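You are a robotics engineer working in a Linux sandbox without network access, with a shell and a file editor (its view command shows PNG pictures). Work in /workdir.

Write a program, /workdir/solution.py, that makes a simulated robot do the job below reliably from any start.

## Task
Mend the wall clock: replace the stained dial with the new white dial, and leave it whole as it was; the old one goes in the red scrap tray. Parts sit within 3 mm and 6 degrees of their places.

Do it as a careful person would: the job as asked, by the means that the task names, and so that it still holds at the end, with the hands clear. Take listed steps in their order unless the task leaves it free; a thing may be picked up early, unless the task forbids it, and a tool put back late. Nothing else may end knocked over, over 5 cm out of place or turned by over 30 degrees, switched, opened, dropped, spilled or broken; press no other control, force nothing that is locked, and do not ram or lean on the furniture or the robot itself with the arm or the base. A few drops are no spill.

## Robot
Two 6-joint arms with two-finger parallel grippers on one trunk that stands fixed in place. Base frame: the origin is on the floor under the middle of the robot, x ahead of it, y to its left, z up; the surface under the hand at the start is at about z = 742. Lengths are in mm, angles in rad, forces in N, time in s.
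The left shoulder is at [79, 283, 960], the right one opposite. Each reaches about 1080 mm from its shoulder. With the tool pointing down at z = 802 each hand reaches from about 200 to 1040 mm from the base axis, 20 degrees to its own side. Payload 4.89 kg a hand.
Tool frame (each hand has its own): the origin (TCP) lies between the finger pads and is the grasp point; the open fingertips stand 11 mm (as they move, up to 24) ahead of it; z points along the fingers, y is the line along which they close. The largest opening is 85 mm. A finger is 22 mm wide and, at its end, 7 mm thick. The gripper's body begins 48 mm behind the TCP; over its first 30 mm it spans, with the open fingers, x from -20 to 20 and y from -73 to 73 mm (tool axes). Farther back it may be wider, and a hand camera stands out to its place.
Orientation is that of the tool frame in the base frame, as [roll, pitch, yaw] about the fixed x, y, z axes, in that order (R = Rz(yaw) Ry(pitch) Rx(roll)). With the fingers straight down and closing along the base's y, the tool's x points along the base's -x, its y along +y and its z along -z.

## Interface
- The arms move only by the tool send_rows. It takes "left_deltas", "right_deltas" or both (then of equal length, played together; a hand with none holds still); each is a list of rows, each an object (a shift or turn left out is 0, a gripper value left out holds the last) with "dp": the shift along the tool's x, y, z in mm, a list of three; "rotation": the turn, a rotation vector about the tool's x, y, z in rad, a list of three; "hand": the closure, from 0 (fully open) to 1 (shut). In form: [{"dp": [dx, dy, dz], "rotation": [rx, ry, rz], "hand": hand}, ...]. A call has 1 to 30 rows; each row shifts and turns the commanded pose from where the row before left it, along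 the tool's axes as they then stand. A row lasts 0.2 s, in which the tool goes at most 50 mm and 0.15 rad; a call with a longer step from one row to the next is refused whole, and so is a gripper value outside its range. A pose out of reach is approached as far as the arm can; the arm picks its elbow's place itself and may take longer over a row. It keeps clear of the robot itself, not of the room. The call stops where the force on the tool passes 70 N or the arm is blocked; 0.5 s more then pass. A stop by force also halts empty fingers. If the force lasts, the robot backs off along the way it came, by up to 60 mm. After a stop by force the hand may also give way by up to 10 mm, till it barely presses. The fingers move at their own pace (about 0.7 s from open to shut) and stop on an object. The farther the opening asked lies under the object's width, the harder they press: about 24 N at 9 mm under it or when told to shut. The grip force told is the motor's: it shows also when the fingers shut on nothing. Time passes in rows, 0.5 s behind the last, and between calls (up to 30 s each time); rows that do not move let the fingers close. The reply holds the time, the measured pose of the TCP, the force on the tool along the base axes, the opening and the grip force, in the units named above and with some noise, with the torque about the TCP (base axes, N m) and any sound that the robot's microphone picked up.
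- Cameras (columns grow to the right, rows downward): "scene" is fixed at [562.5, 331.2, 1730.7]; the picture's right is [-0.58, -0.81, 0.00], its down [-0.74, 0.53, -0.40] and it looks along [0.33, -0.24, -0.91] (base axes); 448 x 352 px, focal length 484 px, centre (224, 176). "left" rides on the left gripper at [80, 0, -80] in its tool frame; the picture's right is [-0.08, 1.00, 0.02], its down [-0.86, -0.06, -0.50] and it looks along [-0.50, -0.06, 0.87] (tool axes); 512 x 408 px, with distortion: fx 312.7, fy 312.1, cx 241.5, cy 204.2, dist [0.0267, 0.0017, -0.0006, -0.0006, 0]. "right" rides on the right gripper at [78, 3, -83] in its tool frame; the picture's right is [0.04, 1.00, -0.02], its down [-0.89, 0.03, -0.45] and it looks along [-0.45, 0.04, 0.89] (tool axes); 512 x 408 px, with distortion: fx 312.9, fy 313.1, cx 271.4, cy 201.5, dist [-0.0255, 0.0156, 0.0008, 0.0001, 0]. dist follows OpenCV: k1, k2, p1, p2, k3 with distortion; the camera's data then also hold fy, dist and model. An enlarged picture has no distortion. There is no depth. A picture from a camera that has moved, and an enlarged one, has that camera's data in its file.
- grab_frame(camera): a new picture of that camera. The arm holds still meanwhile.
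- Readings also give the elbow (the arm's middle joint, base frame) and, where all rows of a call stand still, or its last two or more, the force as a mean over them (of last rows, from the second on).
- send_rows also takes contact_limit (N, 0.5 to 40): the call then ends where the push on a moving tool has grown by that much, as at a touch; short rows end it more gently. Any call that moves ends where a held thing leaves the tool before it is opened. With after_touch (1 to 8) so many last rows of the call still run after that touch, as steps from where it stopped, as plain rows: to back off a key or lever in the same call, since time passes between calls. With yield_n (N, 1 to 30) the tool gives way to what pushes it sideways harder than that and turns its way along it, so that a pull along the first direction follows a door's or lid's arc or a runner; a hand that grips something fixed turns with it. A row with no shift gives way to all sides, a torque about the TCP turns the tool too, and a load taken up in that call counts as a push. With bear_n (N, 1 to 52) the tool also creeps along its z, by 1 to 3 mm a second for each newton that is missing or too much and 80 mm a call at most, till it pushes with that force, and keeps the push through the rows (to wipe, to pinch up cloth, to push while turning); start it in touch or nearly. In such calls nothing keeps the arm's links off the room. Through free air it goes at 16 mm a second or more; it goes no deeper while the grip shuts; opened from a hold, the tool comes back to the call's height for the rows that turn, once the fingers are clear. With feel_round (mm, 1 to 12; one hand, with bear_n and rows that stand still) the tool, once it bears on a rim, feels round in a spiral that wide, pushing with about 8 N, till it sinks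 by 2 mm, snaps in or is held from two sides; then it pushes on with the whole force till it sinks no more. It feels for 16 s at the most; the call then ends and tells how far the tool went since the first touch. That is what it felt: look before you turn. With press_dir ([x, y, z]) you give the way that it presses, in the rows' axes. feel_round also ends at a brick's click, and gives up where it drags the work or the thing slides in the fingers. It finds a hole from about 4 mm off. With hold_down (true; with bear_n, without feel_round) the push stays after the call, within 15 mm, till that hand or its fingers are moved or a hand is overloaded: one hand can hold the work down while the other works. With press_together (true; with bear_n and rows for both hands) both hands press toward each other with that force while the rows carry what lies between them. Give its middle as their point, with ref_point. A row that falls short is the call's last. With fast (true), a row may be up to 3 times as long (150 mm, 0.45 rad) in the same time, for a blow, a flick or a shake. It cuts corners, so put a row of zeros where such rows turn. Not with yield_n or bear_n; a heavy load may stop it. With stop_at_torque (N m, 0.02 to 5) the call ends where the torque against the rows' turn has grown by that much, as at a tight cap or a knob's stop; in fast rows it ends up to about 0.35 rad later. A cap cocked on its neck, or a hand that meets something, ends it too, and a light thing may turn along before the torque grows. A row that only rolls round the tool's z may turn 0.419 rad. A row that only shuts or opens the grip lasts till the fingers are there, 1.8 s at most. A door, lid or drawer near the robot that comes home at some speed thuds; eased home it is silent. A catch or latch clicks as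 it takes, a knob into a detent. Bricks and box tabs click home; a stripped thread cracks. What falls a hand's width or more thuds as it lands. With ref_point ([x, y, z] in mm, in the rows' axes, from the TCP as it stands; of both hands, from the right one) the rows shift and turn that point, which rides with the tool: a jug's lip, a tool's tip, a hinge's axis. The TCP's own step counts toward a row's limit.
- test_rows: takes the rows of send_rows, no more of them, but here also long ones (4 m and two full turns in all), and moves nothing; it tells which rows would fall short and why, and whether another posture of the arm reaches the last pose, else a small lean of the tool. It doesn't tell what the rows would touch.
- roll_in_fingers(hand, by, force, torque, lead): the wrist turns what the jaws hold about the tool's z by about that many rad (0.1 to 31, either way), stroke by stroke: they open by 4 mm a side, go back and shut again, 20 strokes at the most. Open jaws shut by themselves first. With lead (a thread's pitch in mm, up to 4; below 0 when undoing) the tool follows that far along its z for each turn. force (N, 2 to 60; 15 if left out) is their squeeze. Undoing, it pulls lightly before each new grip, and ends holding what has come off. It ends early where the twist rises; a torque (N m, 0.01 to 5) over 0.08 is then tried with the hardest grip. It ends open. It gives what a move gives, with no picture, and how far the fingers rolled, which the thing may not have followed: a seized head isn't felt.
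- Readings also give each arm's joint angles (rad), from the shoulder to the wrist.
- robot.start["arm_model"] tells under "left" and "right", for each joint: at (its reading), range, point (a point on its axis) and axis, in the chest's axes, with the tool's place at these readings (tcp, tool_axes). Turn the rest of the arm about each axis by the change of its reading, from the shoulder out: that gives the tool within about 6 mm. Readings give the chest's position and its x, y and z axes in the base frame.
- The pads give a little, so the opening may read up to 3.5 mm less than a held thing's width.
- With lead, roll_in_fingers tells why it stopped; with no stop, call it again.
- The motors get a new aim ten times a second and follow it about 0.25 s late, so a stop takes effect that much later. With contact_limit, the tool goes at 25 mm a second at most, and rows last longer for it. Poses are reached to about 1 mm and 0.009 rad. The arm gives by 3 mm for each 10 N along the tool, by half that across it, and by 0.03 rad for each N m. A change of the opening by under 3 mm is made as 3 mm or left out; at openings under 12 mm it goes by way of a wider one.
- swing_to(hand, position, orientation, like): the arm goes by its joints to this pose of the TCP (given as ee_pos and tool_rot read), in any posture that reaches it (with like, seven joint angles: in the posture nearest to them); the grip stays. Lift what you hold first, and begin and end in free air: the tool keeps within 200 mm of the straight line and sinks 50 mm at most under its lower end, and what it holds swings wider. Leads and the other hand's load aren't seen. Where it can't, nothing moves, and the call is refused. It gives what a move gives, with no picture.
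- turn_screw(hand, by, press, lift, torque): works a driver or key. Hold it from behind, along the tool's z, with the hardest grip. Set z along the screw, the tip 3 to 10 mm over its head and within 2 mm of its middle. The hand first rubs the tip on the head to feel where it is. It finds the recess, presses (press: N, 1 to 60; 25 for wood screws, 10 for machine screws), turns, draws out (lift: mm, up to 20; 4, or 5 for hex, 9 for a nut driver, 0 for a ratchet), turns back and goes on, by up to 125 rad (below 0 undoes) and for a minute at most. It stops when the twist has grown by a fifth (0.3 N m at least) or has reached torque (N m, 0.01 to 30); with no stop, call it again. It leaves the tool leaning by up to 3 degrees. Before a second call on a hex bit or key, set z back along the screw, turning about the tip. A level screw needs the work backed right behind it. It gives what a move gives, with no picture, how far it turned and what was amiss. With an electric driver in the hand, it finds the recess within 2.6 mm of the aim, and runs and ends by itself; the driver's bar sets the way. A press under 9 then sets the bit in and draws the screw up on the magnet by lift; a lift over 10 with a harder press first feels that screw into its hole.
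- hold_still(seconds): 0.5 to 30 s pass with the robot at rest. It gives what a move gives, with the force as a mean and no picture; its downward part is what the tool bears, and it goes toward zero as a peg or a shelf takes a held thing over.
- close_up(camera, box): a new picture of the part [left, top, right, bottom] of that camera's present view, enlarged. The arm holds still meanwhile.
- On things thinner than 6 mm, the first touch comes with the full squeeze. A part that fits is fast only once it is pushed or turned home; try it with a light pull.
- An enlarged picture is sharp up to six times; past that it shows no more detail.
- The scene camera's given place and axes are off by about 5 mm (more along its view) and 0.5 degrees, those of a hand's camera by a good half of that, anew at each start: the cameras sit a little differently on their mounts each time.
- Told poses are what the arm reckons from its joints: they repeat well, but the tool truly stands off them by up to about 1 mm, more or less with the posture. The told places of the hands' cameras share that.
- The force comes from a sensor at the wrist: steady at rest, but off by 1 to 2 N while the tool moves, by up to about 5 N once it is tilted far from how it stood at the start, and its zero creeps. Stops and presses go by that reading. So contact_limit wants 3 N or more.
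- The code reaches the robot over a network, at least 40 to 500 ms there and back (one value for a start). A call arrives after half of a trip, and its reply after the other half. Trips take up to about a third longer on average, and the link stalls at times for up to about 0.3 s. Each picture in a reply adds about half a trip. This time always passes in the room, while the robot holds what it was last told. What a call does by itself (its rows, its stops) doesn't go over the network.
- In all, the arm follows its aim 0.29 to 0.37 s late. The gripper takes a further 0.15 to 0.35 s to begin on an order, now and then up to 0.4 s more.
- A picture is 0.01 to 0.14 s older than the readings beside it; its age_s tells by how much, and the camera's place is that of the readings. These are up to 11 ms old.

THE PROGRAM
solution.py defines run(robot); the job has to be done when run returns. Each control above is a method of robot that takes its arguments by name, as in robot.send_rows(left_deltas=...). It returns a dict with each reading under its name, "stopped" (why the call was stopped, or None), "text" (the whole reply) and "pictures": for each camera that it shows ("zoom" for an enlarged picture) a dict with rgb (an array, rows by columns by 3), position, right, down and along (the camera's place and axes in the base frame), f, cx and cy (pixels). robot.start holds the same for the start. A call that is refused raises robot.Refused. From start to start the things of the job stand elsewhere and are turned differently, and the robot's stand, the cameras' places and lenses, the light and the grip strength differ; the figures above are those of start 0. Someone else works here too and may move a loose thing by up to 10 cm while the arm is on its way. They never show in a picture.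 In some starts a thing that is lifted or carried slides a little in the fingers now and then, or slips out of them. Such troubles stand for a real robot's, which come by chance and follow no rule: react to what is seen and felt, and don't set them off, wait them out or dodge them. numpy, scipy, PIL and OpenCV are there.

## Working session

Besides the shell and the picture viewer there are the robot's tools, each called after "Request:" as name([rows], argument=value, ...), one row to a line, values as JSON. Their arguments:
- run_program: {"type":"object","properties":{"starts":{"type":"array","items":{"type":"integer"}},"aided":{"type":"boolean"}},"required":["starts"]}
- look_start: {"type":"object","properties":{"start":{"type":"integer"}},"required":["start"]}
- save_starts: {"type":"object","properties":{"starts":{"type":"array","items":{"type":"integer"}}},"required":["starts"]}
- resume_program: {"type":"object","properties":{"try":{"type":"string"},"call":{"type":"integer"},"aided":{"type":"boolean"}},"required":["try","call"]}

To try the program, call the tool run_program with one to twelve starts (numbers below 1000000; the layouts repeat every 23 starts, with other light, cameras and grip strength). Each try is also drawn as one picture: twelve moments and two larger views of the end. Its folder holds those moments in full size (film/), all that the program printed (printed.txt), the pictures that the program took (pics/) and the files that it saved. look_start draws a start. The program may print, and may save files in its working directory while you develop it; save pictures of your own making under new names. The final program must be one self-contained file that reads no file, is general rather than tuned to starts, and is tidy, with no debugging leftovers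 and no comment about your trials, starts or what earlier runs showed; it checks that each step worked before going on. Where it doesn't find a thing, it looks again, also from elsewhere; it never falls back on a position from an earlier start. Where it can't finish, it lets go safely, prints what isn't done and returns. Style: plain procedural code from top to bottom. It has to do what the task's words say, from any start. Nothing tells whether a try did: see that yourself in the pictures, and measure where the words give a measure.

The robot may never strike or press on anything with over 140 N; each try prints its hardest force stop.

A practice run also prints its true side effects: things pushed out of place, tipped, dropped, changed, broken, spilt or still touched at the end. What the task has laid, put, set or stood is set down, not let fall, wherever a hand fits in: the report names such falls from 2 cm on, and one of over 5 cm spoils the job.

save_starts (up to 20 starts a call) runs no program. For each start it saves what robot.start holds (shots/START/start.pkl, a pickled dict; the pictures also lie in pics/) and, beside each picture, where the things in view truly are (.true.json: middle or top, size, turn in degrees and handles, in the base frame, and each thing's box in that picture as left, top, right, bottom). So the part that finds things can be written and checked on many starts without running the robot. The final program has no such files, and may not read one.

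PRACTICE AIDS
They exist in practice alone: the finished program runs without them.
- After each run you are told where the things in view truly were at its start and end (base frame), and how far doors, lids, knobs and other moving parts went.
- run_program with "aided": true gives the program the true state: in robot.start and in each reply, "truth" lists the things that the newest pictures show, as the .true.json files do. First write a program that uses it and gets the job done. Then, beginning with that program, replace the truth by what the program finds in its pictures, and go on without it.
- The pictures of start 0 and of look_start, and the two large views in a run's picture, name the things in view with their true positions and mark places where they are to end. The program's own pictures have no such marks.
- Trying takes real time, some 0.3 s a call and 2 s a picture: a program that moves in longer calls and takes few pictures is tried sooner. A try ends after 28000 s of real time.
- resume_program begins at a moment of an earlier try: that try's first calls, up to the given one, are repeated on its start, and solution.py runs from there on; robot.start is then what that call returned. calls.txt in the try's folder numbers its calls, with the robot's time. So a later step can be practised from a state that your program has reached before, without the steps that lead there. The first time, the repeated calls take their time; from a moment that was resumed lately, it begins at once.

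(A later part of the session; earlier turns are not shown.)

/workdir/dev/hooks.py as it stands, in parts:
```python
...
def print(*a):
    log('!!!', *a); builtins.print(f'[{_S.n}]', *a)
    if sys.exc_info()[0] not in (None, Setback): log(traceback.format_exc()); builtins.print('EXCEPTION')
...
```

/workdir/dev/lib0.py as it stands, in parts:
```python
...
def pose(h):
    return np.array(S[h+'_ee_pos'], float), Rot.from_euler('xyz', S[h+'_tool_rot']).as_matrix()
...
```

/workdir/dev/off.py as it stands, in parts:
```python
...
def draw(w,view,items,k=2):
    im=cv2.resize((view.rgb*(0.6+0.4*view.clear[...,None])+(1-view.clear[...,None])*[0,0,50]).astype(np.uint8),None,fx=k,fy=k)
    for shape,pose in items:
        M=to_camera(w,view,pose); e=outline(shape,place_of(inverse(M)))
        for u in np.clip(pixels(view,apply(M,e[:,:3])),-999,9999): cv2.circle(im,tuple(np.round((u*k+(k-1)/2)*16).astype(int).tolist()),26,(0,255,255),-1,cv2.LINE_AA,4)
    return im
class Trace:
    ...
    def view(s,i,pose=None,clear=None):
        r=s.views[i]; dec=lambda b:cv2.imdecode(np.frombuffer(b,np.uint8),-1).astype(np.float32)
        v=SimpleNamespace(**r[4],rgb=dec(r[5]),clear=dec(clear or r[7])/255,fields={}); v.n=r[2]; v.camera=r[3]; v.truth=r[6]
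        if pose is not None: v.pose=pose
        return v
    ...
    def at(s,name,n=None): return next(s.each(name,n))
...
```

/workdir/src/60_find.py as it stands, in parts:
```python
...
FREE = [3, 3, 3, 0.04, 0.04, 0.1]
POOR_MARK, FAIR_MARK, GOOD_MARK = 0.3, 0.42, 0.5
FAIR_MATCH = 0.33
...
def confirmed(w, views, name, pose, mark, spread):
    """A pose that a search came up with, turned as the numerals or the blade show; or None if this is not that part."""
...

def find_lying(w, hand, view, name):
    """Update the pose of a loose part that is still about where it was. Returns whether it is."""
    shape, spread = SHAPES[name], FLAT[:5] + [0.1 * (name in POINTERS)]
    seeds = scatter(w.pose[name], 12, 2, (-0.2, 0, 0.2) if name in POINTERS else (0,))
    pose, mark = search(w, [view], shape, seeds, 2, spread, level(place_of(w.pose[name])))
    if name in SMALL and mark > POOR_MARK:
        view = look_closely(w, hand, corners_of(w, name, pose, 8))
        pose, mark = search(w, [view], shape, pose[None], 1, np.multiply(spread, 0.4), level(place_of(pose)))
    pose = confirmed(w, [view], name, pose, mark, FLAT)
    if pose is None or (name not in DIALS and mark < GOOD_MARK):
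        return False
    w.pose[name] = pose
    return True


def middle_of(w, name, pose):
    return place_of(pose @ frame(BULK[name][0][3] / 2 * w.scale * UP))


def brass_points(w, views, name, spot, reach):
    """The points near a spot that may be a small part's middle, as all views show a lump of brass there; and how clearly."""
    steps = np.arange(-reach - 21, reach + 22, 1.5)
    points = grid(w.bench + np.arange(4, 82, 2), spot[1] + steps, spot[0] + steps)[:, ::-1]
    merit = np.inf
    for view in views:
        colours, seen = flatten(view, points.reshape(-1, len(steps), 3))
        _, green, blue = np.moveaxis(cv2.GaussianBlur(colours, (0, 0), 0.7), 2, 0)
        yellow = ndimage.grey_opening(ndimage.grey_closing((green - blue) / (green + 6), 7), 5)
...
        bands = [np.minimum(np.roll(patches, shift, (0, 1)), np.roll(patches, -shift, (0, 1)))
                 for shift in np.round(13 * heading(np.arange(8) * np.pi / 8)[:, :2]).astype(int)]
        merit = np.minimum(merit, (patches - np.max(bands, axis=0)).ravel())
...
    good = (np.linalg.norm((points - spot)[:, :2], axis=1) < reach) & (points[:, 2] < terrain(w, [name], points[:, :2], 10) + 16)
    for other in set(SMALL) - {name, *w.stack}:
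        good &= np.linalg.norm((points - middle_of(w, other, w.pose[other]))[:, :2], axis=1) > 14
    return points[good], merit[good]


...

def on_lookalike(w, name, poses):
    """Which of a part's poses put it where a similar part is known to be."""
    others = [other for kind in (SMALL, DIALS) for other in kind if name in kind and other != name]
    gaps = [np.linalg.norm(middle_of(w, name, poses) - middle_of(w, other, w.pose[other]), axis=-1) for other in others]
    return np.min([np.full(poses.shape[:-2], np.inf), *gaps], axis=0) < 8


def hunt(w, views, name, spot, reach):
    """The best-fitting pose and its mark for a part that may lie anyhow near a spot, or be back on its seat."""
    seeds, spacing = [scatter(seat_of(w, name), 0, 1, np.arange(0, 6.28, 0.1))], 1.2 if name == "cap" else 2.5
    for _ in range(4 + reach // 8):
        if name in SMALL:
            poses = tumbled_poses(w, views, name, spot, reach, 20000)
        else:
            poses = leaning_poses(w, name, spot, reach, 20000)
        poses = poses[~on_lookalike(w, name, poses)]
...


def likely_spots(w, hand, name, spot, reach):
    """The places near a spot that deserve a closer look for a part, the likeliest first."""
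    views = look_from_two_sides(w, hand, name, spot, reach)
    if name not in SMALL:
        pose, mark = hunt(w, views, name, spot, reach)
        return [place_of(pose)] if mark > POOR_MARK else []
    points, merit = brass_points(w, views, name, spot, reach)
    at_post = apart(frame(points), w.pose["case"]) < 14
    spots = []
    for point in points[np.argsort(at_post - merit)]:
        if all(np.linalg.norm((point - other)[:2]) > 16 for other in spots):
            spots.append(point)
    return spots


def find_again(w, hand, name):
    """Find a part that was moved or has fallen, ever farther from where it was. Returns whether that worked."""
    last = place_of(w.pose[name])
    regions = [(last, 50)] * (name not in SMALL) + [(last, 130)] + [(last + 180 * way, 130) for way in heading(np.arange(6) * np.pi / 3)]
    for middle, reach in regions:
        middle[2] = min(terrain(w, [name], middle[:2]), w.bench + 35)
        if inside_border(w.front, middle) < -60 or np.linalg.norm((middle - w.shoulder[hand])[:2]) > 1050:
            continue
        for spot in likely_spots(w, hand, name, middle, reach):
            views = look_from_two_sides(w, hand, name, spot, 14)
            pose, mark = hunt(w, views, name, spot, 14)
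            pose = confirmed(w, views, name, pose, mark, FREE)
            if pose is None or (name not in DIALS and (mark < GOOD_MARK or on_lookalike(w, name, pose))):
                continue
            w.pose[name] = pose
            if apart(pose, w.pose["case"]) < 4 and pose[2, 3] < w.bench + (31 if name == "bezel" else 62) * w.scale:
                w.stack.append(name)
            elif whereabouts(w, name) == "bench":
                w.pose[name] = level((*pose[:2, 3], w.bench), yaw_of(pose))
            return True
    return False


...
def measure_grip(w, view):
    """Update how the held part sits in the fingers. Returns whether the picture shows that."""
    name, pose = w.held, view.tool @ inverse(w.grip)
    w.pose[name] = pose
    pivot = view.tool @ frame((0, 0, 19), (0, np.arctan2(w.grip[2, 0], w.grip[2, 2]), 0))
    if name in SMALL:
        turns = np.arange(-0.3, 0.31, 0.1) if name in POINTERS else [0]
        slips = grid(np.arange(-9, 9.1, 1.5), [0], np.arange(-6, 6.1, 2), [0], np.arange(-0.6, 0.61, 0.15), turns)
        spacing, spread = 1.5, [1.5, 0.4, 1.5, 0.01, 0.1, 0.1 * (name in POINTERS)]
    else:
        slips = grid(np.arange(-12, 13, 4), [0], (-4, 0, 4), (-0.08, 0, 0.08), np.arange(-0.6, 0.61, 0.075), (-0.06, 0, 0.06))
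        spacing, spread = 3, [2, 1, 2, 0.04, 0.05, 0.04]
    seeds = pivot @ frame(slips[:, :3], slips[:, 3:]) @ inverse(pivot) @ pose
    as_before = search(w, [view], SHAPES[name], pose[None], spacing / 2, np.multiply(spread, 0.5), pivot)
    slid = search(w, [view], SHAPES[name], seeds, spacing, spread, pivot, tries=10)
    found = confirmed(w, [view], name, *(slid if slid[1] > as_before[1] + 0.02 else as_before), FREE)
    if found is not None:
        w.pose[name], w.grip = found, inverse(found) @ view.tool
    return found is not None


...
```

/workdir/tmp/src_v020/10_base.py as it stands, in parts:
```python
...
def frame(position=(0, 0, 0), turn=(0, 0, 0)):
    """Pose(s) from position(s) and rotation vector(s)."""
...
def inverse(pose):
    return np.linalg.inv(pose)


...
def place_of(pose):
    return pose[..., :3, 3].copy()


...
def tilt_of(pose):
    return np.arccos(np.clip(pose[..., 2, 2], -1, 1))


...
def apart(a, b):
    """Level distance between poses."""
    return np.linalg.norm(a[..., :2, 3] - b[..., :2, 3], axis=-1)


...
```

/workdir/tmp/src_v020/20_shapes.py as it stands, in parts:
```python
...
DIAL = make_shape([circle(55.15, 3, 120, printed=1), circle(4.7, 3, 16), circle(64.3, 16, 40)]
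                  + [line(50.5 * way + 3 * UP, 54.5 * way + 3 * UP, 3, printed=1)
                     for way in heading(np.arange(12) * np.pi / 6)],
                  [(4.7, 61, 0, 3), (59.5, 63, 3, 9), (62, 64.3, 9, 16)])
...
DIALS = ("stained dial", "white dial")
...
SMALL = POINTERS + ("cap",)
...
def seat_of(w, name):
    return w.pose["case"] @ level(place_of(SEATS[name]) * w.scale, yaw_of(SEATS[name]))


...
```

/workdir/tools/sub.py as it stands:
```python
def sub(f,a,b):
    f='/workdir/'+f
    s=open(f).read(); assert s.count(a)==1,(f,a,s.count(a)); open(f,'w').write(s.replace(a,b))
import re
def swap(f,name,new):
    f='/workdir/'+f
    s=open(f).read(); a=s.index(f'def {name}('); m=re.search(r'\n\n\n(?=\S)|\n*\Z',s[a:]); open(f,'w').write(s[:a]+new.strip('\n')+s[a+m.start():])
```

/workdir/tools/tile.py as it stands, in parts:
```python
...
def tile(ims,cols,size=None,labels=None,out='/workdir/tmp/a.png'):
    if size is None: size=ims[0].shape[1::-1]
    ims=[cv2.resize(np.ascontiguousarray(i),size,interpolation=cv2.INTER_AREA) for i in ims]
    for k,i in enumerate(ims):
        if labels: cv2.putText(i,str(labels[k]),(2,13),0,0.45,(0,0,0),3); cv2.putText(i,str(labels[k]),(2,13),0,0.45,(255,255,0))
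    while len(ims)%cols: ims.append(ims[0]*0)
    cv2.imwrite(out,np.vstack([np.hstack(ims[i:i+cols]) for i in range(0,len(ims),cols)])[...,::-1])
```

```bash
cd /workdir; cat > /tmp/e.py <<'E'
import sys; sys.path.insert(0,'tools')
from sub import *
sub('src/60_find.py','''    found = confirmed(w, [view], name, *(slid if slid[1] > as_before[1] + 0.02 else as_before), FREE)
    if found is not None:
        w.pose[name], w.grip = found, inverse(found) @ view.tool
    return found is not None
''','''    for result in (slid, as_before) if slid[1] > as_before[1] + 0.02 else (as_before, slid):
        found = confirmed(w, [view], name, *result, FREE)
        if found is not None:
            w.pose[name], w.grip = found, inverse(found) @ view.tool
            return True
    return False
''')
swap('src/60_find.py','on_lookalike','''def near_post(w, points):
    return np.linalg.norm((points - place_of(w.pose["case"]))[..., :2], axis=-1) < 14


def taken(w, name, poses):
    """Which of a part's poses put it where similar parts are known to be."""
    middles = middle_of(w, name, poses)
    if name in SMALL:
        return near_post(w, middles) & (middles[..., 2] < middle_of(w, name, seat_of(w, name))[2] - 3)
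    other = DIALS[name == DIALS[0]]
    return (name in DIALS) & (np.linalg.norm(middles - middle_of(w, other, w.pose[other]), axis=-1) < 8)
''')
sub('src/60_find.py','poses[~on_lookalike(w, name, poses)]','poses[~taken(w, name, poses)]')
sub('src/60_find.py','''    at_post = apart(frame(points), w.pose["case"]) < 14
    spots = []
    for point in points[np.argsort(at_post - merit)]:
        if all(np.linalg.norm((point - other)[:2]) > 16 for other in spots):
            spots.append(point)
    return spots
''','''    spots = []
    for point in points[np.argsort(-merit)]:
        if all(np.linalg.norm((point - other)[:2]) > 16 for other in spots):
            spots.append(point)
    return sorted(spots, key=lambda point: near_post(w, point))
''')
sub('src/60_find.py','''    for other in set(SMALL) - {name, *w.stack}:''','''    good &= ~taken(w, name, frame(points - middle_of(w, name, np.eye(4))))
    for other in set(SMALL) - {name, *w.stack}:''')
sub('src/60_find.py','''            if pose is None or (name not in DIALS and (mark < GOOD_MARK or on_lookalike(w, name, pose))):
                continue
''','''            if pose is None or taken(w, name, pose) or mark < mark_needed(w, name, pose):
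                continue
''')
sub('src/60_find.py','''    if pose is None or (name not in DIALS and mark < GOOD_MARK):
        return False''','''    if pose is None or mark < mark_needed(w, name, pose):
        return False''')
sub('src/60_find.py','''def find_lying(''','''def mark_needed(w, name, pose):
    """How well a loose part's edges have to match: a dial has its numerals too, and a hub looks much like the cap."""
    if name == "cap":
        return CLEAR_MARK if near_post(w, place_of(pose)) else FAIR_MARK if tilt_of(pose) > 0.7 else GOOD_MARK
    return POOR_MARK if name in DIALS else GOOD_MARK


def find_lying(''')
sub('src/60_find.py','POOR_MARK, FAIR_MARK, GOOD_MARK = 0.3, 0.42, 0.5','POOR_MARK, FAIR_MARK, GOOD_MARK, CLEAR_MARK = 0.3, 0.42, 0.5, 0.64')
E
python3 /tmp/e.py; sed -n '/^def middle_of/,/^def locate/p' src/60_find.py; cd dev; cat > t1.py <<'E'
from off import *
T=Trace('021_start46'); w,v=T.at('measure_grip',196); print(measure_grip(w,v))
tile([draw(w,v,[(DIAL,w.pose['white dial'])])],1,(800,640),[''])
E
python3 t1.py
```

```text
def middle_of(w, name, pose):
    return place_of(pose @ frame(BULK[name][0][3] / 2 * w.scale * UP))


def brass_points(w, views, name, spot, reach):
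    """The points near a spot that may be a small part's middle, as all views show a lump of brass there; and how clearly."""
    steps = np.arange(-reach - 21, reach + 22, 1.5)
    points = grid(w.bench + np.arange(4, 82, 2), spot[1] + steps, spot[0] + steps)[:, ::-1]
    merit = np.inf
    for view in views:
        colours, seen = flatten(view, points.reshape(-1, len(steps), 3))
        _, green, blue = np.moveaxis(cv2.GaussianBlur(colours, (0, 0), 0.7), 2, 0)
        yellow = ndimage.grey_opening(ndimage.grey_closing((green - blue) / (green + 6), 7), 5)
        patches = cv2.GaussianBlur(ndimage.white_tophat(np.maximum(yellow, np.percentile(yellow, 80)), 21) * seen, (0, 0), 3)
        bands = [np.minimum(np.roll(patches, shift, (0, 1)), np.roll(patches, -shift, (0, 1)))
                 for shift in np.round(13 * heading(np.arange(8) * np.pi / 8)[:, :2]).astype(int)]
        merit = np.minimum(merit, (patches - np.max(bands, axis=0)).ravel())
    points, merit = points[merit > 0.07], merit[merit > 0.07]
    good = (np.linalg.norm((points - spot)[:, :2], axis=1) < reach) & (points[:, 2] < terrain(w, [name], points[:, :2], 10) + 16)
    good &= ~taken(w, name, frame(points - middle_of(w, name, np.eye(4))))
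    for other in set(SMALL) - {name, *w.stack}:
        good &= np.linalg.norm((points - middle_of(w, other, w.pose[other]))[:, :2], axis=1) > 14
    return points[good], merit[good]


def tumbled_poses(w, views, name, spot, reach, count):
    """Random poses of a small part, any way up, whose middles lie where the views show brass."""
    points, merit = brass_points(w, views, name, spot, reach)
    weights = np.r_[merit, 0.01] ** 12
    middles = w.dice.choice(np.vstack([points, spot]), count, p=weights / weights.sum()) + w.dice.uniform(-0.8, 0.8, (count, 3))
    turns = w.dice.normal(size=(count, 4))
    turns[::8, :2] = 0
    return frame(middles, Rotation.from_quat(turns).as_rotvec()) @ frame(-middle_of(w, name, np.eye(4)))


def leaning_poses(w, name, spot, reach, count):
    """Random poses in which a dial or the bezel may have come to rest near a spot."""
    slant = w.dice.normal(0, 0.2, (count, 3)) * [1, 1, 0] * (w.dice.random((count, 1)) < 0.9)
    poses = frame(spot + reach * np.sqrt(w.dice.random((count, 1))) * heading(w.dice.uniform(0, 2 * np.pi, count)), slant)
    hull, heights = apply(poses, hull_of(w, name)), terrain(w, [name, "clutter"], margin=w.dice.choice([-3, 1]))
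    return raised(poses, (map_value(heights, hull) - hull[..., 2]).max(1))


def look_from_two_sides(w, hand, name, spot, reach):
    region = spot + (reach + np.abs(hull_of(w, name)).max()) * heading(np.arange(0, 6.28, 0.5))
    yaw = np.arctan2(*(w.shoulder[hand] - spot)[1::-1]) + w.dice.uniform(-0.5, 0.5)
    views = []
    for turn in sorted((-0.9, 0.9), key=lambda each: abs(wrap(yaw + each - yaw_of(w.aim[hand])))):
        go_and_see(w, hand, spot, 130 + 0.4 * np.ptp(region[:, 0]), yaw + turn, -0.2 * (name in SMALL and reach < 50))
        views.append(look_closely(w, hand, region))
    return views


def near_post(w, points):
    return np.linalg.norm((points - place_of(w.pose["case"]))[..., :2], axis=-1) < 14


def taken(w, name, poses):
    """Which of a part's poses put it where similar parts are known to be."""
    middles = middle_of(w, name, poses)
    if name in SMALL:
        return near_post(w, middles) & (middles[..., 2] < middle_of(w, name, seat_of(w, name))[2] - 3)
    other = DIALS[name == DIALS[0]]
    return (name in DIALS) & (np.linalg.norm(middles - middle_of(w, other, w.pose[other]), axis=-1) < 8)


def hunt(w, views, name, spot, reach):
    """The best-fitting pose and its mark for a part that may lie anyhow near a spot, or be back on its seat."""
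    seeds, spacing = [scatter(seat_of(w, name), 0, 1, np.arange(0, 6.28, 0.1))], 1.2 if name == "cap" else 2.5
    for _ in range(4 + reach // 8):
        if name in SMALL:
            poses = tumbled_poses(w, views, name, spot, reach, 20000)
        else:
            poses = leaning_poses(w, name, spot, reach, 20000)
        poses = poses[~taken(w, name, poses)]
        seeds.append(poses[np.argsort(-marks_of(w, views, SHAPES[name], poses, 0.6 * spacing))[:400]])
    spread = [1, 1, 1, 0.15, 0.15, 0.15 * (name in POINTERS)] if name in SMALL else FREE[:5] + [0]
    return search(w, views, SHAPES[name], np.vstack(seeds), spacing, spread, tries=int(40 / spacing))


def likely_spots(w, hand, name, spot, reach):
    """The places near a spot that deserve a closer look for a part, the likeliest first."""
    views = look_from_two_sides(w, hand, name, spot, reach)
    if name not in SMALL:
        pose, mark = hunt(w, views, name, spot, reach)
        return [place_of(pose)] if mark > POOR_MARK else []
    points, merit = brass_points(w, views, name, spot, reach)
    spots = []
    for point in points[np.argsort(-merit)]:
        if all(np.linalg.norm((point - other)[:2]) > 16 for other in spots):
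            spots.append(point)
    return sorted(spots, key=lambda point: near_post(w, point))


def find_again(w, hand, name):
    """Find a part that was moved or has fallen, ever farther from where it was. Returns whether that worked."""
    last = place_of(w.pose[name])
    regions = [(last, 50)] * (name not in SMALL) + [(last, 130)] + [(last + 180 * way, 130) for way in heading(np.arange(6) * np.pi / 3)]
    for middle, reach in regions:
        middle[2] = min(terrain(w, [name], middle[:2]), w.bench + 35)
        if inside_border(w.front, middle) < -60 or np.linalg.norm((middle - w.shoulder[hand])[:2]) > 1050:
            continue
        for spot in likely_spots(w, hand, name, middle, reach):
            views = look_from_two_sides(w, hand, name, spot, 14)
            pose, mark = hunt(w, views, name, spot, 14)
            pose = confirmed(w, views, name, pose, mark, FREE)
            if pose is None or taken(w, name, pose) or mark < mark_needed(w, name, pose):
                continue
            w.pose[name] = pose
            if apart(pose, w.pose["case"]) < 4 and pose[2, 3] < w.bench + (31 if name == "bezel" else 62) * w.scale:
                w.stack.append(name)
            elif whereabouts(w, name) == "bench":
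                w.pose[name] = level((*pose[:2, 3], w.bench), yaw_of(pose))
            return True
    return False


def locate(w, hand, name):
True
```

View /workdir/tmp/a.png

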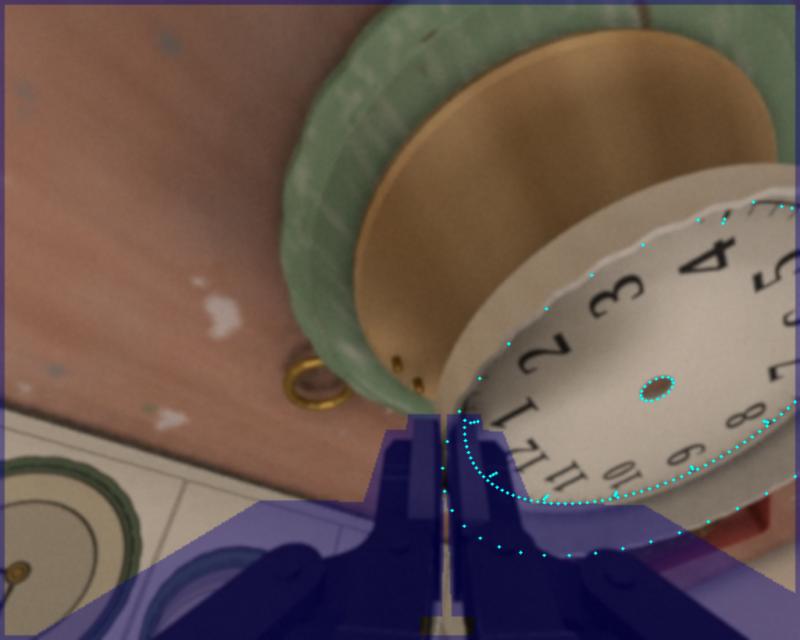

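```bash
cd /workdir && wc -l src/*.py && cat build.sh && cat dev/drop.py && cat tools/f.sh && cat src/60_find.py
```

```text
   86 src/10_base.py
  133 src/20_shapes.py
  273 src/30_vision.py
  141 src/40_map.py
  180 src/50_motion.py
  428 src/60_find.py
  167 src/70_plan.py
  420 src/80_task.py
 1828 total
#!/bin/sh
cd /workdir
if [ "$1" = final ]; then cat src/*.py > solution.py; else cat src/*.py dev/hooks.py $1 > solution.py; fi
python3 -m pyflakes solution.py 2>/dev/null | head; python3 -c "compile(open('/workdir/solution.py').read(),'s','exec')"
# ---- forced drops
_D = SimpleNamespace(rng=None, left=None, done=set(), parts=SMALL, p=0.6)
_send, _pick = send, pick_up
def pick_up(w, name, goal):
    if _D.rng is None: _D.rng = np.random.default_rng(int(abs(w.robot.start['left_ee_pos'][0]) * 10) + 1)
    _D.left = None
    if name in _D.parts and (name, goal) not in _D.done and _D.rng.random() < _D.p and whereabouts(w, name) != 'astray':
        _D.left = _D.rng.uniform(0, 1); _D.gone = 0; _D.z0 = None
    _D.done.add((name, goal))
    return _pick(w, name, goal)
def send(w, hand, rows, **limits):
    if _D.left is not None and w.held and hand == w.holder:
        if _D.z0 is None: _D.z0 = 1; _D.at = 15 + 300 * _D.left ** 1.5
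        for k, row in enumerate(rows):
            _D.gone += np.linalg.norm(row.get('dp', 0))
            if _D.gone > _D.at:
                _D.left = None
                r = _send(w, hand, rows[:k + 1], **limits)
                if r: return r
                print(f'DROP {w.held} after {_D.gone:.0f}')
                _send(w, hand, [{'hand': 1 - (w.now[hand + '_finger_gap'] + 14) / 85}]); _send(w, hand, [{'hand': 1}])
                w.aim[hand] = tool_pose(w, hand); w.now['stopped'] = 'the held thing left the tool'
                return w.now['stopped']
    return _send(w, hand, rows, **limits)
f() { awk -v a=$2 -v b=$3 '{ if (match($0,/#[0-9]+/)) n=substr($0,RSTART+1,RLENGTH-1)+0; if (n>=a && n<=b) print }' /workdir/runs/$1/log.txt | sed 's/^ *//; s/stopped in row/ST/; s/; the commanded pose.*measured one//; s/ ([a-z]* hand): the force on the tool changed by as much as was asked//; s/.contact_limit.: /lim/; s/, /,/g; s/  */ /g; s/ \[[0-9.]*s\]//' | cut -c1-200; }
g() { f "$@" | grep -v '^search\|^read_noon'; }
# ---------------------------------------------------------------- finding things

FLAT = [3, 3, 0.5, 0, 0, 0.1]
FREE = [3, 3, 3, 0.04, 0.04, 0.1]
POOR_MARK, FAIR_MARK, GOOD_MARK, CLEAR_MARK = 0.3, 0.42, 0.5, 0.64
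FAIR_MATCH = 0.33


def set_clock(w, pose):
    change = pose @ inverse(w.pose["case"])
    for name in ["case"] + w.stack:
        w.pose[name] = change @ w.pose[name]


def seat_all(w, pose):
    """Take the case to stand at this pose, with all parts on their seats."""
    w.pose["case"] = pose
    w.pose.update({name: seat_of(w, name) for name in w.stack})


def spot_clock(w, view):
    """Find the clock and its rough size in a picture from afar."""
    eye = place_of(view.pose)
    rise = eye[2] - w.bench
    seeds = scatter(level((820, 100, w.bench)), 520, 6, heights=(-0.05 * rise, 0, 0.05 * rise))
    pose, mark = search(w, [view], clock_shape(w), seeds, 6, [4, 4, 0.025 * rise, 0, 0, 0])
    if mark < FAIR_MARK:
        return False
    ratio = rise / (eye[2] - pose[2, 3])
    w.scale *= ratio
    seat_all(w, level(eye + ratio * (place_of(pose) - eye)))
    return True


def survey_clock(w):
    """Measure the clock's pose and size, the bench's height and the main hand's camera, from several sides."""
    shape, top = clock_shape(w), 50 * UP * w.scale
    sighted = target = place_of(w.pose["case"]) + top
    outward = np.arctan2(*(target - w.shoulder[w.main])[1::-1])
    views, rays = [], []
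    for turn, lean, distance in ((0, 0, 230), (1.3, -0.4, 200), (0, -0.4, 200), (-1.5, 0.2, 200), (-0.7, 0, 260), (0.7, 0, 260)):
        view = go_and_see(w, w.main, target, distance, outward + np.pi + turn, lean)
        pose, mark = search(w, [view], shape, scatter(level(target - top), 120, 4, heights=(-12, 0, 12)), 4, [3, 3, 6, 0, 0, 0])
        if mark > FAIR_MARK:
            if views and np.linalg.norm(place_of(pose) + top - target) > 25:
                views, rays = [], []
            target = place_of(pose) + top
            views.append(view)
            rays.append(target - place_of(view.pose))
        if len(views) == 4:
            break
    if len(views) < 3:
        raise Setback("the clock was not seen well from near")
    eyes, rays = np.array([place_of(view.pose) for view in views]), np.array(rays)
    *middle, ratio = np.linalg.lstsq(np.c_[np.tile(np.eye(3), (len(views), 1)), -rays.ravel()], eyes.ravel(), rcond=None)[0]
    w.scale *= ratio
    foot = np.array(middle) - top * ratio
    noon, _ = max((read_noon(w, view, level(foot + 32 * UP * w.scale)) for view in views), key=lambda result: result[1])
    pose = level(foot, yaw_of(noon))

    def poses_at(x):
        cameras = [inverse(view.told @ w.tweak[w.main] @ frame(x[5:8], x[8:])) for view in views]
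        clock = pose @ level(x[:3], x[3]) @ np.diag([w.scale + x[4]] * 3 + [1])
        return [camera @ clock for camera in cameras] + [camera @ view.tool for camera, view in zip(cameras, views)]

    x = fit([(view, shape) for view in views] + [finger_sight(view) for view in views], poses_at,
            [5, 5, 5, 0.05, 0.03, 2, 2, 2, 0.01, 0.01, 0.01], reach=2.5)
    w.tweak[w.main] = w.tweak[w.main] @ frame(x[5:8], x[8:])
    w.scale += x[4]
    seat_all(w, pose @ level(x[:3], x[3]))
    w.bench = w.pose["case"][2, 3]
    for view in views:
        view.pose = view.told @ w.tweak[w.main]
    if min(mark_of(w, [view], shape, w.pose["case"]) for view in views) < GOOD_MARK:
        raise Setback("the pictures of the clock do not agree")


def align_scene_camera(w, view):
    """Shift the scene camera's place so that it sees the clock where it was measured."""
    seeds = scatter(w.pose["case"], 36, 4, heights=(-15, 0, 15))
    pose, mark = search(w, [view], clock_shape(w), seeds, 4, [3, 3, 6, 0, 0, 0], tries=1)
    if mark > FAIR_MARK:
        view.pose = frame(place_of(w.pose["case"]) - place_of(pose)) @ view.pose
        w.tweak["scene"] = inverse(view.told) @ view.pose


def read_clock_turn(w, views):
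    """Update how the clock is turned, from its dial or else from the case's own marks. Returns whether that worked."""
    if w.stack and w.stack[0] in DIALS:
        pose, match = read_noon(w, views[0], w.pose[w.stack[0]])
        pose = refine(w, views[:1], clock_shape(w, w.stack[0]), pose, [0, 0, 0, 0, 0, 0.02])
        pose, sure = pose @ inverse(w.pose[w.stack[0]]) @ w.pose["case"], match > FAIR_MATCH
    else:
        marks = make_shape([NOON_MARKS], SHAPES["case"].tubes)
        turned = scatter(w.pose["case"], 0, 1, np.arange(-0.7, 0.7, 0.01))
        pose, mark = search(w, views[-1:], marks, turned, 1.5, [0.1, 0.1, 0.3, 0, 0, 0.01], tries=3)
        sure = mark > FAIR_MARK and in_sight(w, views[-1], pose, NOON_MARKS) > 0.7
    if sure:
        set_clock(w, level(place_of(w.pose["case"]), yaw_of(pose)))
    return sure


def track_clock(w, views):
    """Update the clock's pose from these pictures, the first of them a wide one. Returns whether it is now known."""
    shape, before, was_known = clock_shape(w), w.pose["case"], w.clock_known
    w.clock_known = False
    for reach, spacing in ((4, 2), (140, 4)):
        pose, mark = search(w, views[:1], shape, scatter(before, reach, spacing), spacing, [2, 2, 0, 0, 0, 0], tries=1 + reach // 40)
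        if mark > FAIR_MARK:
            break
    else:
        return False
    if in_sight(w, views[0], pose, 63 * UP[None]):
        set_clock(w, refine(w, views, shape, pose, [1, 1, 0, 0, 0, 0]))
        w.clock_known = read_clock_turn(w, views) or (was_known and apart(pose, before) < 2.5)
        set_clock(w, refine(w, views, shape, w.pose["case"], [1, 1, 0, 0, 0, 0]))
    elif apart(pose, before) < 4:
        w.clock_known = was_known
    else:
        set_clock(w, pose)
    return w.clock_known


def read_pointers(w, view):
    """Update where the pointers on the clock point, as far as this picture shows them."""
    for name in set(w.stack) & set(POINTERS):
        pose, mark = read_blade(w, [view], clock_shape(w, name), w.pose[name])
        if mark > GOOD_MARK and in_sight(w, view, w.pose[name], blade_of(SHAPES[name])) > 0.7:
            w.pose[name] = pose


def red_footprint(w, view, points):
    """For points on the bench: 1 where the red tray may stand, -1 where it does not, 0 where that is hidden."""
    colours, seen = flatten(view, map_plane(w.bench))
    bare = colours[seen & on_bench(w) & (terrain(w) <= w.bench)] + 4
    limit = 0.82 * np.percentile(bare[:, 1] / bare[:, 0], 65) if len(bare) else 0
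    red, other = True, False
    for height in (TRAY_FLOOR, TRAY_RIM):
        colours, seen = flatten(view, points + height * UP)
        colours = cv2.GaussianBlur(colours, (0, 0), 0.8) + 4
        reddish = colours[..., 1] / colours[..., 0] < limit
        red, other = red & reddish & seen, other | (~reddish & seen)
    return red.astype(np.float32) - other


def spot_tray(w, view):
    red = ndimage.binary_opening(ndimage.binary_fill_holes(red_footprint(w, view, map_plane(w.bench)) > 0), disc(8))
    labels, count = ndimage.label(red)
    if not count:
        return False
    cells = MAP_CELLS[labels == 1 + np.bincount(labels.ravel())[1:].argmax()]
    middle, size, degrees = cv2.minAreaRect(cells.astype(np.float32))
    if min(size) < 130 * w.scale or max(size) > 260 or len(cells) * CELL ** 2 < 0.9 * size[0] * size[1]:
        return False
    w.pose["tray"], w.tray_size = level((*middle, w.bench), np.radians(degrees)), np.array(size)
    return True


def track_tray(w, view):
    """Update the tray's pose from a picture that shows part of it. Returns whether it does."""
    steps = np.arange(-260, 261, 2.0)
    shifts = grid(steps, steps, [0]).reshape(len(steps), -1, 3)
    footprint = red_footprint(w, behind(w, view, "stained dial"), apply(w.pose["tray"], shifts))
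    results = []
    for turn in level((0, 0, 0), np.radians(np.arange(-45, 46, 2.5))):
        turned = sample(footprint, (apply(turn, shifts)[..., 1::-1] - steps[0]) / 2)
        red, other = (ndimage.uniform_filter(np.maximum(sign * turned, 0), 2 * np.round(w.tray_size / 4 - 0.5) + 1) for sign in (1, -1))
        merit = red - other - 1e-4 * np.linalg.norm(shifts, axis=2) - 0.02 * abs(yaw_of(turn))
        best = np.unravel_index(merit.argmax(), merit.shape)
        results.append((merit[best], red[best] > max(0.08, 4 * other[best]), turn @ frame(shifts[best])))
    _, sure, change = max(results, key=lambda result: result[0])
    if sure:
        w.pose["tray"] = w.pose["tray"] @ change
    return sure


def is_white(w, view, pose):
    """Whether the dial at this pose has the white face."""
    colours, seen = flatten(view, apply(pose, (np.arange(12, 30, 2)[:, None, None] * heading(np.arange(0, 6.28, 0.2)) + 3 * UP) * w.scale))
    return seen.any() and np.median(colours[seen][:, 2] / (colours[seen][:, 0] + 1)) > 0.68


def confirmed(w, views, name, pose, mark, spread):
    """A pose that a search came up with, turned as the numerals or the blade show; or None if this is not that part."""
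    if name in DIALS:
        view = max(views, key=lambda each: in_sight(w, each, pose, DIAL.edges))
        pose, match = read_noon(w, view, pose)
        sure = mark > POOR_MARK and match > FAIR_MATCH and is_white(w, view, pose) == (name == "white dial")
        return refine(w, views, DIAL, pose, spread) if sure else None
    if name in POINTERS:
        pose, blade_mark = read_blade(w, views, SHAPES[name], pose)
        return pose if min(mark, blade_mark) > FAIR_MARK else None
    return pose @ level((0, 0, 0), yaw_of(inverse(pose) @ w.pose[name])) if mark > FAIR_MARK else None


def spot_white_dial(w, camera):
    """Find the white dial: enlarge the palest round patches in a camera's picture till one shows its face."""
    colours, seen = flatten(w.last_view[camera], map_plane(w.bench + 6))
    pale, seen = np.log(colours[..., 2] + 10) * seen, seen.astype(np.float32)
    inner, around = (cv2.filter2D(np.dstack([pale, seen]), -1, kernel / kernel.sum()) for kernel in
                     (disc(52), disc(96) & ~np.pad(disc(76), 5)))
    merit = (inner[..., 0] / (inner[..., 1] + 1e-3) - around[..., 0] / (around[..., 1] + 1e-3)) * (inner[..., 1] > 0.7) * (around[..., 1] > 0.3)
    merit[np.linalg.norm(MAP_CELLS - place_of(w.pose["case"])[:2], axis=2) < 150] = 0
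    for _ in range(3):
        spot = level((*MAP_CELLS.reshape(-1, 2)[merit.argmax()], w.bench))
        merit[np.linalg.norm(MAP_CELLS - place_of(spot)[:2], axis=2) < 80] = 0
        view = look_closely(w, camera, apply(spot, grid((-75, 75), (-75, 75), [0])))
        pose, mark = search(w, [view], DIAL, scatter(spot, 24, 2), 2, [3, 3, 5, 0, 0, 0])
        pose = confirmed(w, [view], "white dial", pose, mark, FLAT)
        if pose is not None:
            w.pose["white dial"] = level((*pose[:2, 3], w.bench), yaw_of(pose))
            return True
    return False


def corners_of(w, name, pose, margin):
    middles, radii, heights = bulk_of(w, name, np.eye(4))
    return apply(pose, grid((-radii[0] - margin, (middles[:, 0] + radii).max()), (-radii[0] - margin, radii[0] + margin), (0, heights[0])))


def mark_needed(w, name, pose):
    """How well a loose part's edges have to match: a dial has its numerals too, and a hub looks much like the cap."""
    if name == "cap":
        return CLEAR_MARK if near_post(w, place_of(pose)) else FAIR_MARK if tilt_of(pose) > 0.7 else GOOD_MARK
    return POOR_MARK if name in DIALS else GOOD_MARK


def find_lying(w, hand, view, name):
    """Update the pose of a loose part that is still about where it was. Returns whether it is."""
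    shape, spread = SHAPES[name], FLAT[:5] + [0.1 * (name in POINTERS)]
    seeds = scatter(w.pose[name], 12, 2, (-0.2, 0, 0.2) if name in POINTERS else (0,))
    pose, mark = search(w, [view], shape, seeds, 2, spread, level(place_of(w.pose[name])))
    if name in SMALL and mark > POOR_MARK:
        view = look_closely(w, hand, corners_of(w, name, pose, 8))
        pose, mark = search(w, [view], shape, pose[None], 1, np.multiply(spread, 0.4), level(place_of(pose)))
    pose = confirmed(w, [view], name, pose, mark, FLAT)
    if pose is None or mark < mark_needed(w, name, pose):
        return False
    w.pose[name] = pose
    return True


def middle_of(w, name, pose):
    return place_of(pose @ frame(BULK[name][0][3] / 2 * w.scale * UP))


def brass_points(w, views, name, spot, reach):
    """The points near a spot that may be a small part's middle, as all views show a lump of brass there; and how clearly."""
    steps = np.arange(-reach - 21, reach + 22, 1.5)
    points = grid(w.bench + np.arange(4, 82, 2), spot[1] + steps, spot[0] + steps)[:, ::-1]
    merit = np.inf
    for view in views:
        colours, seen = flatten(view, points.reshape(-1, len(steps), 3))
        _, green, blue = np.moveaxis(cv2.GaussianBlur(colours, (0, 0), 0.7), 2, 0)
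        yellow = ndimage.grey_opening(ndimage.grey_closing((green - blue) / (green + 6), 7), 5)
        patches = cv2.GaussianBlur(ndimage.white_tophat(np.maximum(yellow, np.percentile(yellow, 80)), 21) * seen, (0, 0), 3)
        bands = [np.minimum(np.roll(patches, shift, (0, 1)), np.roll(patches, -shift, (0, 1)))
                 for shift in np.round(13 * heading(np.arange(8) * np.pi / 8)[:, :2]).astype(int)]
        merit = np.minimum(merit, (patches - np.max(bands, axis=0)).ravel())
    points, merit = points[merit > 0.07], merit[merit > 0.07]
    good = (np.linalg.norm((points - spot)[:, :2], axis=1) < reach) & (points[:, 2] < terrain(w, [name], points[:, :2], 10) + 16)
    good &= ~taken(w, name, frame(points - middle_of(w, name, np.eye(4))))
    for other in set(SMALL) - {name, *w.stack}:
        good &= np.linalg.norm((points - middle_of(w, other, w.pose[other]))[:, :2], axis=1) > 14
    return points[good], merit[good]


def tumbled_poses(w, views, name, spot, reach, count):
    """Random poses of a small part, any way up, whose middles lie where the views show brass."""
    points, merit = brass_points(w, views, name, spot, reach)
    weights = np.r_[merit, 0.01] ** 12
    middles = w.dice.choice(np.vstack([points, spot]), count, p=weights / weights.sum()) + w.dice.uniform(-0.8, 0.8, (count, 3))
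    turns = w.dice.normal(size=(count, 4))
    turns[::8, :2] = 0
    return frame(middles, Rotation.from_quat(turns).as_rotvec()) @ frame(-middle_of(w, name, np.eye(4)))


def leaning_poses(w, name, spot, reach, count):
    """Random poses in which a dial or the bezel may have come to rest near a spot."""
    slant = w.dice.normal(0, 0.2, (count, 3)) * [1, 1, 0] * (w.dice.random((count, 1)) < 0.9)
    poses = frame(spot + reach * np.sqrt(w.dice.random((count, 1))) * heading(w.dice.uniform(0, 2 * np.pi, count)), slant)
    hull, heights = apply(poses, hull_of(w, name)), terrain(w, [name, "clutter"], margin=w.dice.choice([-3, 1]))
    return raised(poses, (map_value(heights, hull) - hull[..., 2]).max(1))


def look_from_two_sides(w, hand, name, spot, reach):
    region = spot + (reach + np.abs(hull_of(w, name)).max()) * heading(np.arange(0, 6.28, 0.5))
    yaw = np.arctan2(*(w.shoulder[hand] - spot)[1::-1]) + w.dice.uniform(-0.5, 0.5)
    views = []
    for turn in sorted((-0.9, 0.9), key=lambda each: abs(wrap(yaw + each - yaw_of(w.aim[hand])))):
        go_and_see(w, hand, spot, 130 + 0.4 * np.ptp(region[:, 0]), yaw + turn, -0.2 * (name in SMALL and reach < 50))
        views.append(look_closely(w, hand, region))
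    return views


def near_post(w, points):
    return np.linalg.norm((points - place_of(w.pose["case"]))[..., :2], axis=-1) < 14


def taken(w, name, poses):
    """Which of a part's poses put it where similar parts are known to be."""
    middles = middle_of(w, name, poses)
    if name in SMALL:
        return near_post(w, middles) & (middles[..., 2] < middle_of(w, name, seat_of(w, name))[2] - 3)
    other = DIALS[name == DIALS[0]]
    return (name in DIALS) & (np.linalg.norm(middles - middle_of(w, other, w.pose[other]), axis=-1) < 8)


def hunt(w, views, name, spot, reach):
    """The best-fitting pose and its mark for a part that may lie anyhow near a spot, or be back on its seat."""
    seeds, spacing = [scatter(seat_of(w, name), 0, 1, np.arange(0, 6.28, 0.1))], 1.2 if name == "cap" else 2.5
    for _ in range(4 + reach // 8):
        if name in SMALL:
            poses = tumbled_poses(w, views, name, spot, reach, 20000)
        else:
            poses = leaning_poses(w, name, spot, reach, 20000)
        poses = poses[~taken(w, name, poses)]
        seeds.append(poses[np.argsort(-marks_of(w, views, SHAPES[name], poses, 0.6 * spacing))[:400]])
    spread = [1, 1, 1, 0.15, 0.15, 0.15 * (name in POINTERS)] if name in SMALL else FREE[:5] + [0]
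    return search(w, views, SHAPES[name], np.vstack(seeds), spacing, spread, tries=int(40 / spacing))


def likely_spots(w, hand, name, spot, reach):
    """The places near a spot that deserve a closer look for a part, the likeliest first."""
    views = look_from_two_sides(w, hand, name, spot, reach)
    if name not in SMALL:
        pose, mark = hunt(w, views, name, spot, reach)
        return [place_of(pose)] if mark > POOR_MARK else []
    points, merit = brass_points(w, views, name, spot, reach)
    spots = []
    for point in points[np.argsort(-merit)]:
        if all(np.linalg.norm((point - other)[:2]) > 16 for other in spots):
            spots.append(point)
    return sorted(spots, key=lambda point: near_post(w, point))


def find_again(w, hand, name):
    """Find a part that was moved or has fallen, ever farther from where it was. Returns whether that worked."""
    last = place_of(w.pose[name])
    regions = [(last, 50)] * (name not in SMALL) + [(last, 130)] + [(last + 180 * way, 130) for way in heading(np.arange(6) * np.pi / 3)]
    for middle, reach in regions:
        middle[2] = min(terrain(w, [name], middle[:2]), w.bench + 35)
        if inside_border(w.front, middle) < -60 or np.linalg.norm((middle - w.shoulder[hand])[:2]) > 1050:
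            continue
        for spot in likely_spots(w, hand, name, middle, reach):
            views = look_from_two_sides(w, hand, name, spot, 14)
            pose, mark = hunt(w, views, name, spot, 14)
            pose = confirmed(w, views, name, pose, mark, FREE)
            if pose is None or taken(w, name, pose) or mark < mark_needed(w, name, pose):
                continue
            w.pose[name] = pose
            if apart(pose, w.pose["case"]) < 4 and pose[2, 3] < w.bench + (31 if name == "bezel" else 62) * w.scale:
                w.stack.append(name)
            elif whereabouts(w, name) == "bench":
                w.pose[name] = level((*pose[:2, 3], w.bench), yaw_of(pose))
            return True
    return False


def locate(w, hand, name):
    """Find a thing: from where the hand is, then from other places."""
    view = look(w, hand)
    if name not in ("tray", "case", *w.stack):
        if find_lying(w, hand, view, name) or find_again(w, hand, name):
            return
        raise Setback(f"the {name} was not found")
    for distance, yaw in ((280, np.pi), (260, np.pi / 2), (260, -np.pi / 2), (380, np.pi), (200, np.pi)):
        if name == "tray" and track_tray(w, view):
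            return
        if name != "tray" and track_clock(w, [view]):
            read_pointers(w, view)
            return
        view = go_and_see(w, hand, place_of(w.pose[name]), distance, yaw)
    raise Setback(f"the {name} was not found")


def measure_grip(w, view):
    """Update how the held part sits in the fingers. Returns whether the picture shows that."""
    name, pose = w.held, view.tool @ inverse(w.grip)
    w.pose[name] = pose
    pivot = view.tool @ frame((0, 0, 19), (0, np.arctan2(w.grip[2, 0], w.grip[2, 2]), 0))
    if name in SMALL:
        turns = np.arange(-0.3, 0.31, 0.1) if name in POINTERS else [0]
        slips = grid(np.arange(-9, 9.1, 1.5), [0], np.arange(-6, 6.1, 2), [0], np.arange(-0.6, 0.61, 0.15), turns)
        spacing, spread = 1.5, [1.5, 0.4, 1.5, 0.01, 0.1, 0.1 * (name in POINTERS)]
    else:
        slips = grid(np.arange(-12, 13, 4), [0], (-4, 0, 4), (-0.08, 0, 0.08), np.arange(-0.6, 0.61, 0.075), (-0.06, 0, 0.06))
        spacing, spread = 3, [2, 1, 2, 0.04, 0.05, 0.04]
    seeds = pivot @ frame(slips[:, :3], slips[:, 3:]) @ inverse(pivot) @ pose
    as_before = search(w, [view], SHAPES[name], pose[None], spacing / 2, np.multiply(spread, 0.5), pivot)
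    slid = search(w, [view], SHAPES[name], seeds, spacing, spread, pivot, tries=10)
    for result in (slid, as_before) if slid[1] > as_before[1] + 0.02 else (as_before, slid):
        found = confirmed(w, [view], name, *result, FREE)
        if found is not None:
            w.pose[name], w.grip = found, inverse(found) @ view.tool
            return True
    return False


def take_stock(w):
    """Find the clock, the white dial and the tray, and map the bench."""
    w.bench, w.scale = BENCH_ABOUT, 1.0
    seat_all(w, np.eye(4))
    first = {hand: make_view(w, hand, w.robot.start["pictures"][hand]) for hand in HANDS}
    for hand in HANDS:
        move(w, hand, route(w, hand, rest_pose(w, hand), 85), 40, 85)
    for hand in HANDS:
        align_to_fingers(w, hand, [first[hand], look(w, hand)])
    if not any(spot_clock(w, look(w, camera)) for camera in ("scene", *HANDS)):
        raise Setback("the clock was not found")
    w.main = min(HANDS, key=lambda hand: np.linalg.norm(place_of(w.pose["case"]) - w.shoulder[hand]))
    map_bench(w, [*w.last_view.values(), *first.values()])
    survey_clock(w)
    rest(w, w.main)
    align_scene_camera(w, look(w, "scene"))
    views = [w.last_view["scene"], *first.values(), *(look(w, hand) for hand in HANDS)]
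    for name in ("tray", "white dial"):
        for camera, aside in (("scene", 0), ("left", 280), ("right", -280), ("left", 0), ("right", -450)):
            if camera in HANDS:
                go_and_see(w, camera, place_of(w.pose["case"]) + [40, aside, 0], 420, np.pi)
            if spot_tray(w, w.last_view[camera]) if name == "tray" else spot_white_dial(w, camera):
                break
        else:
            raise Setback(f"the {name} was not found")
    map_bench(w, views)
    w.stock_taken = True
```

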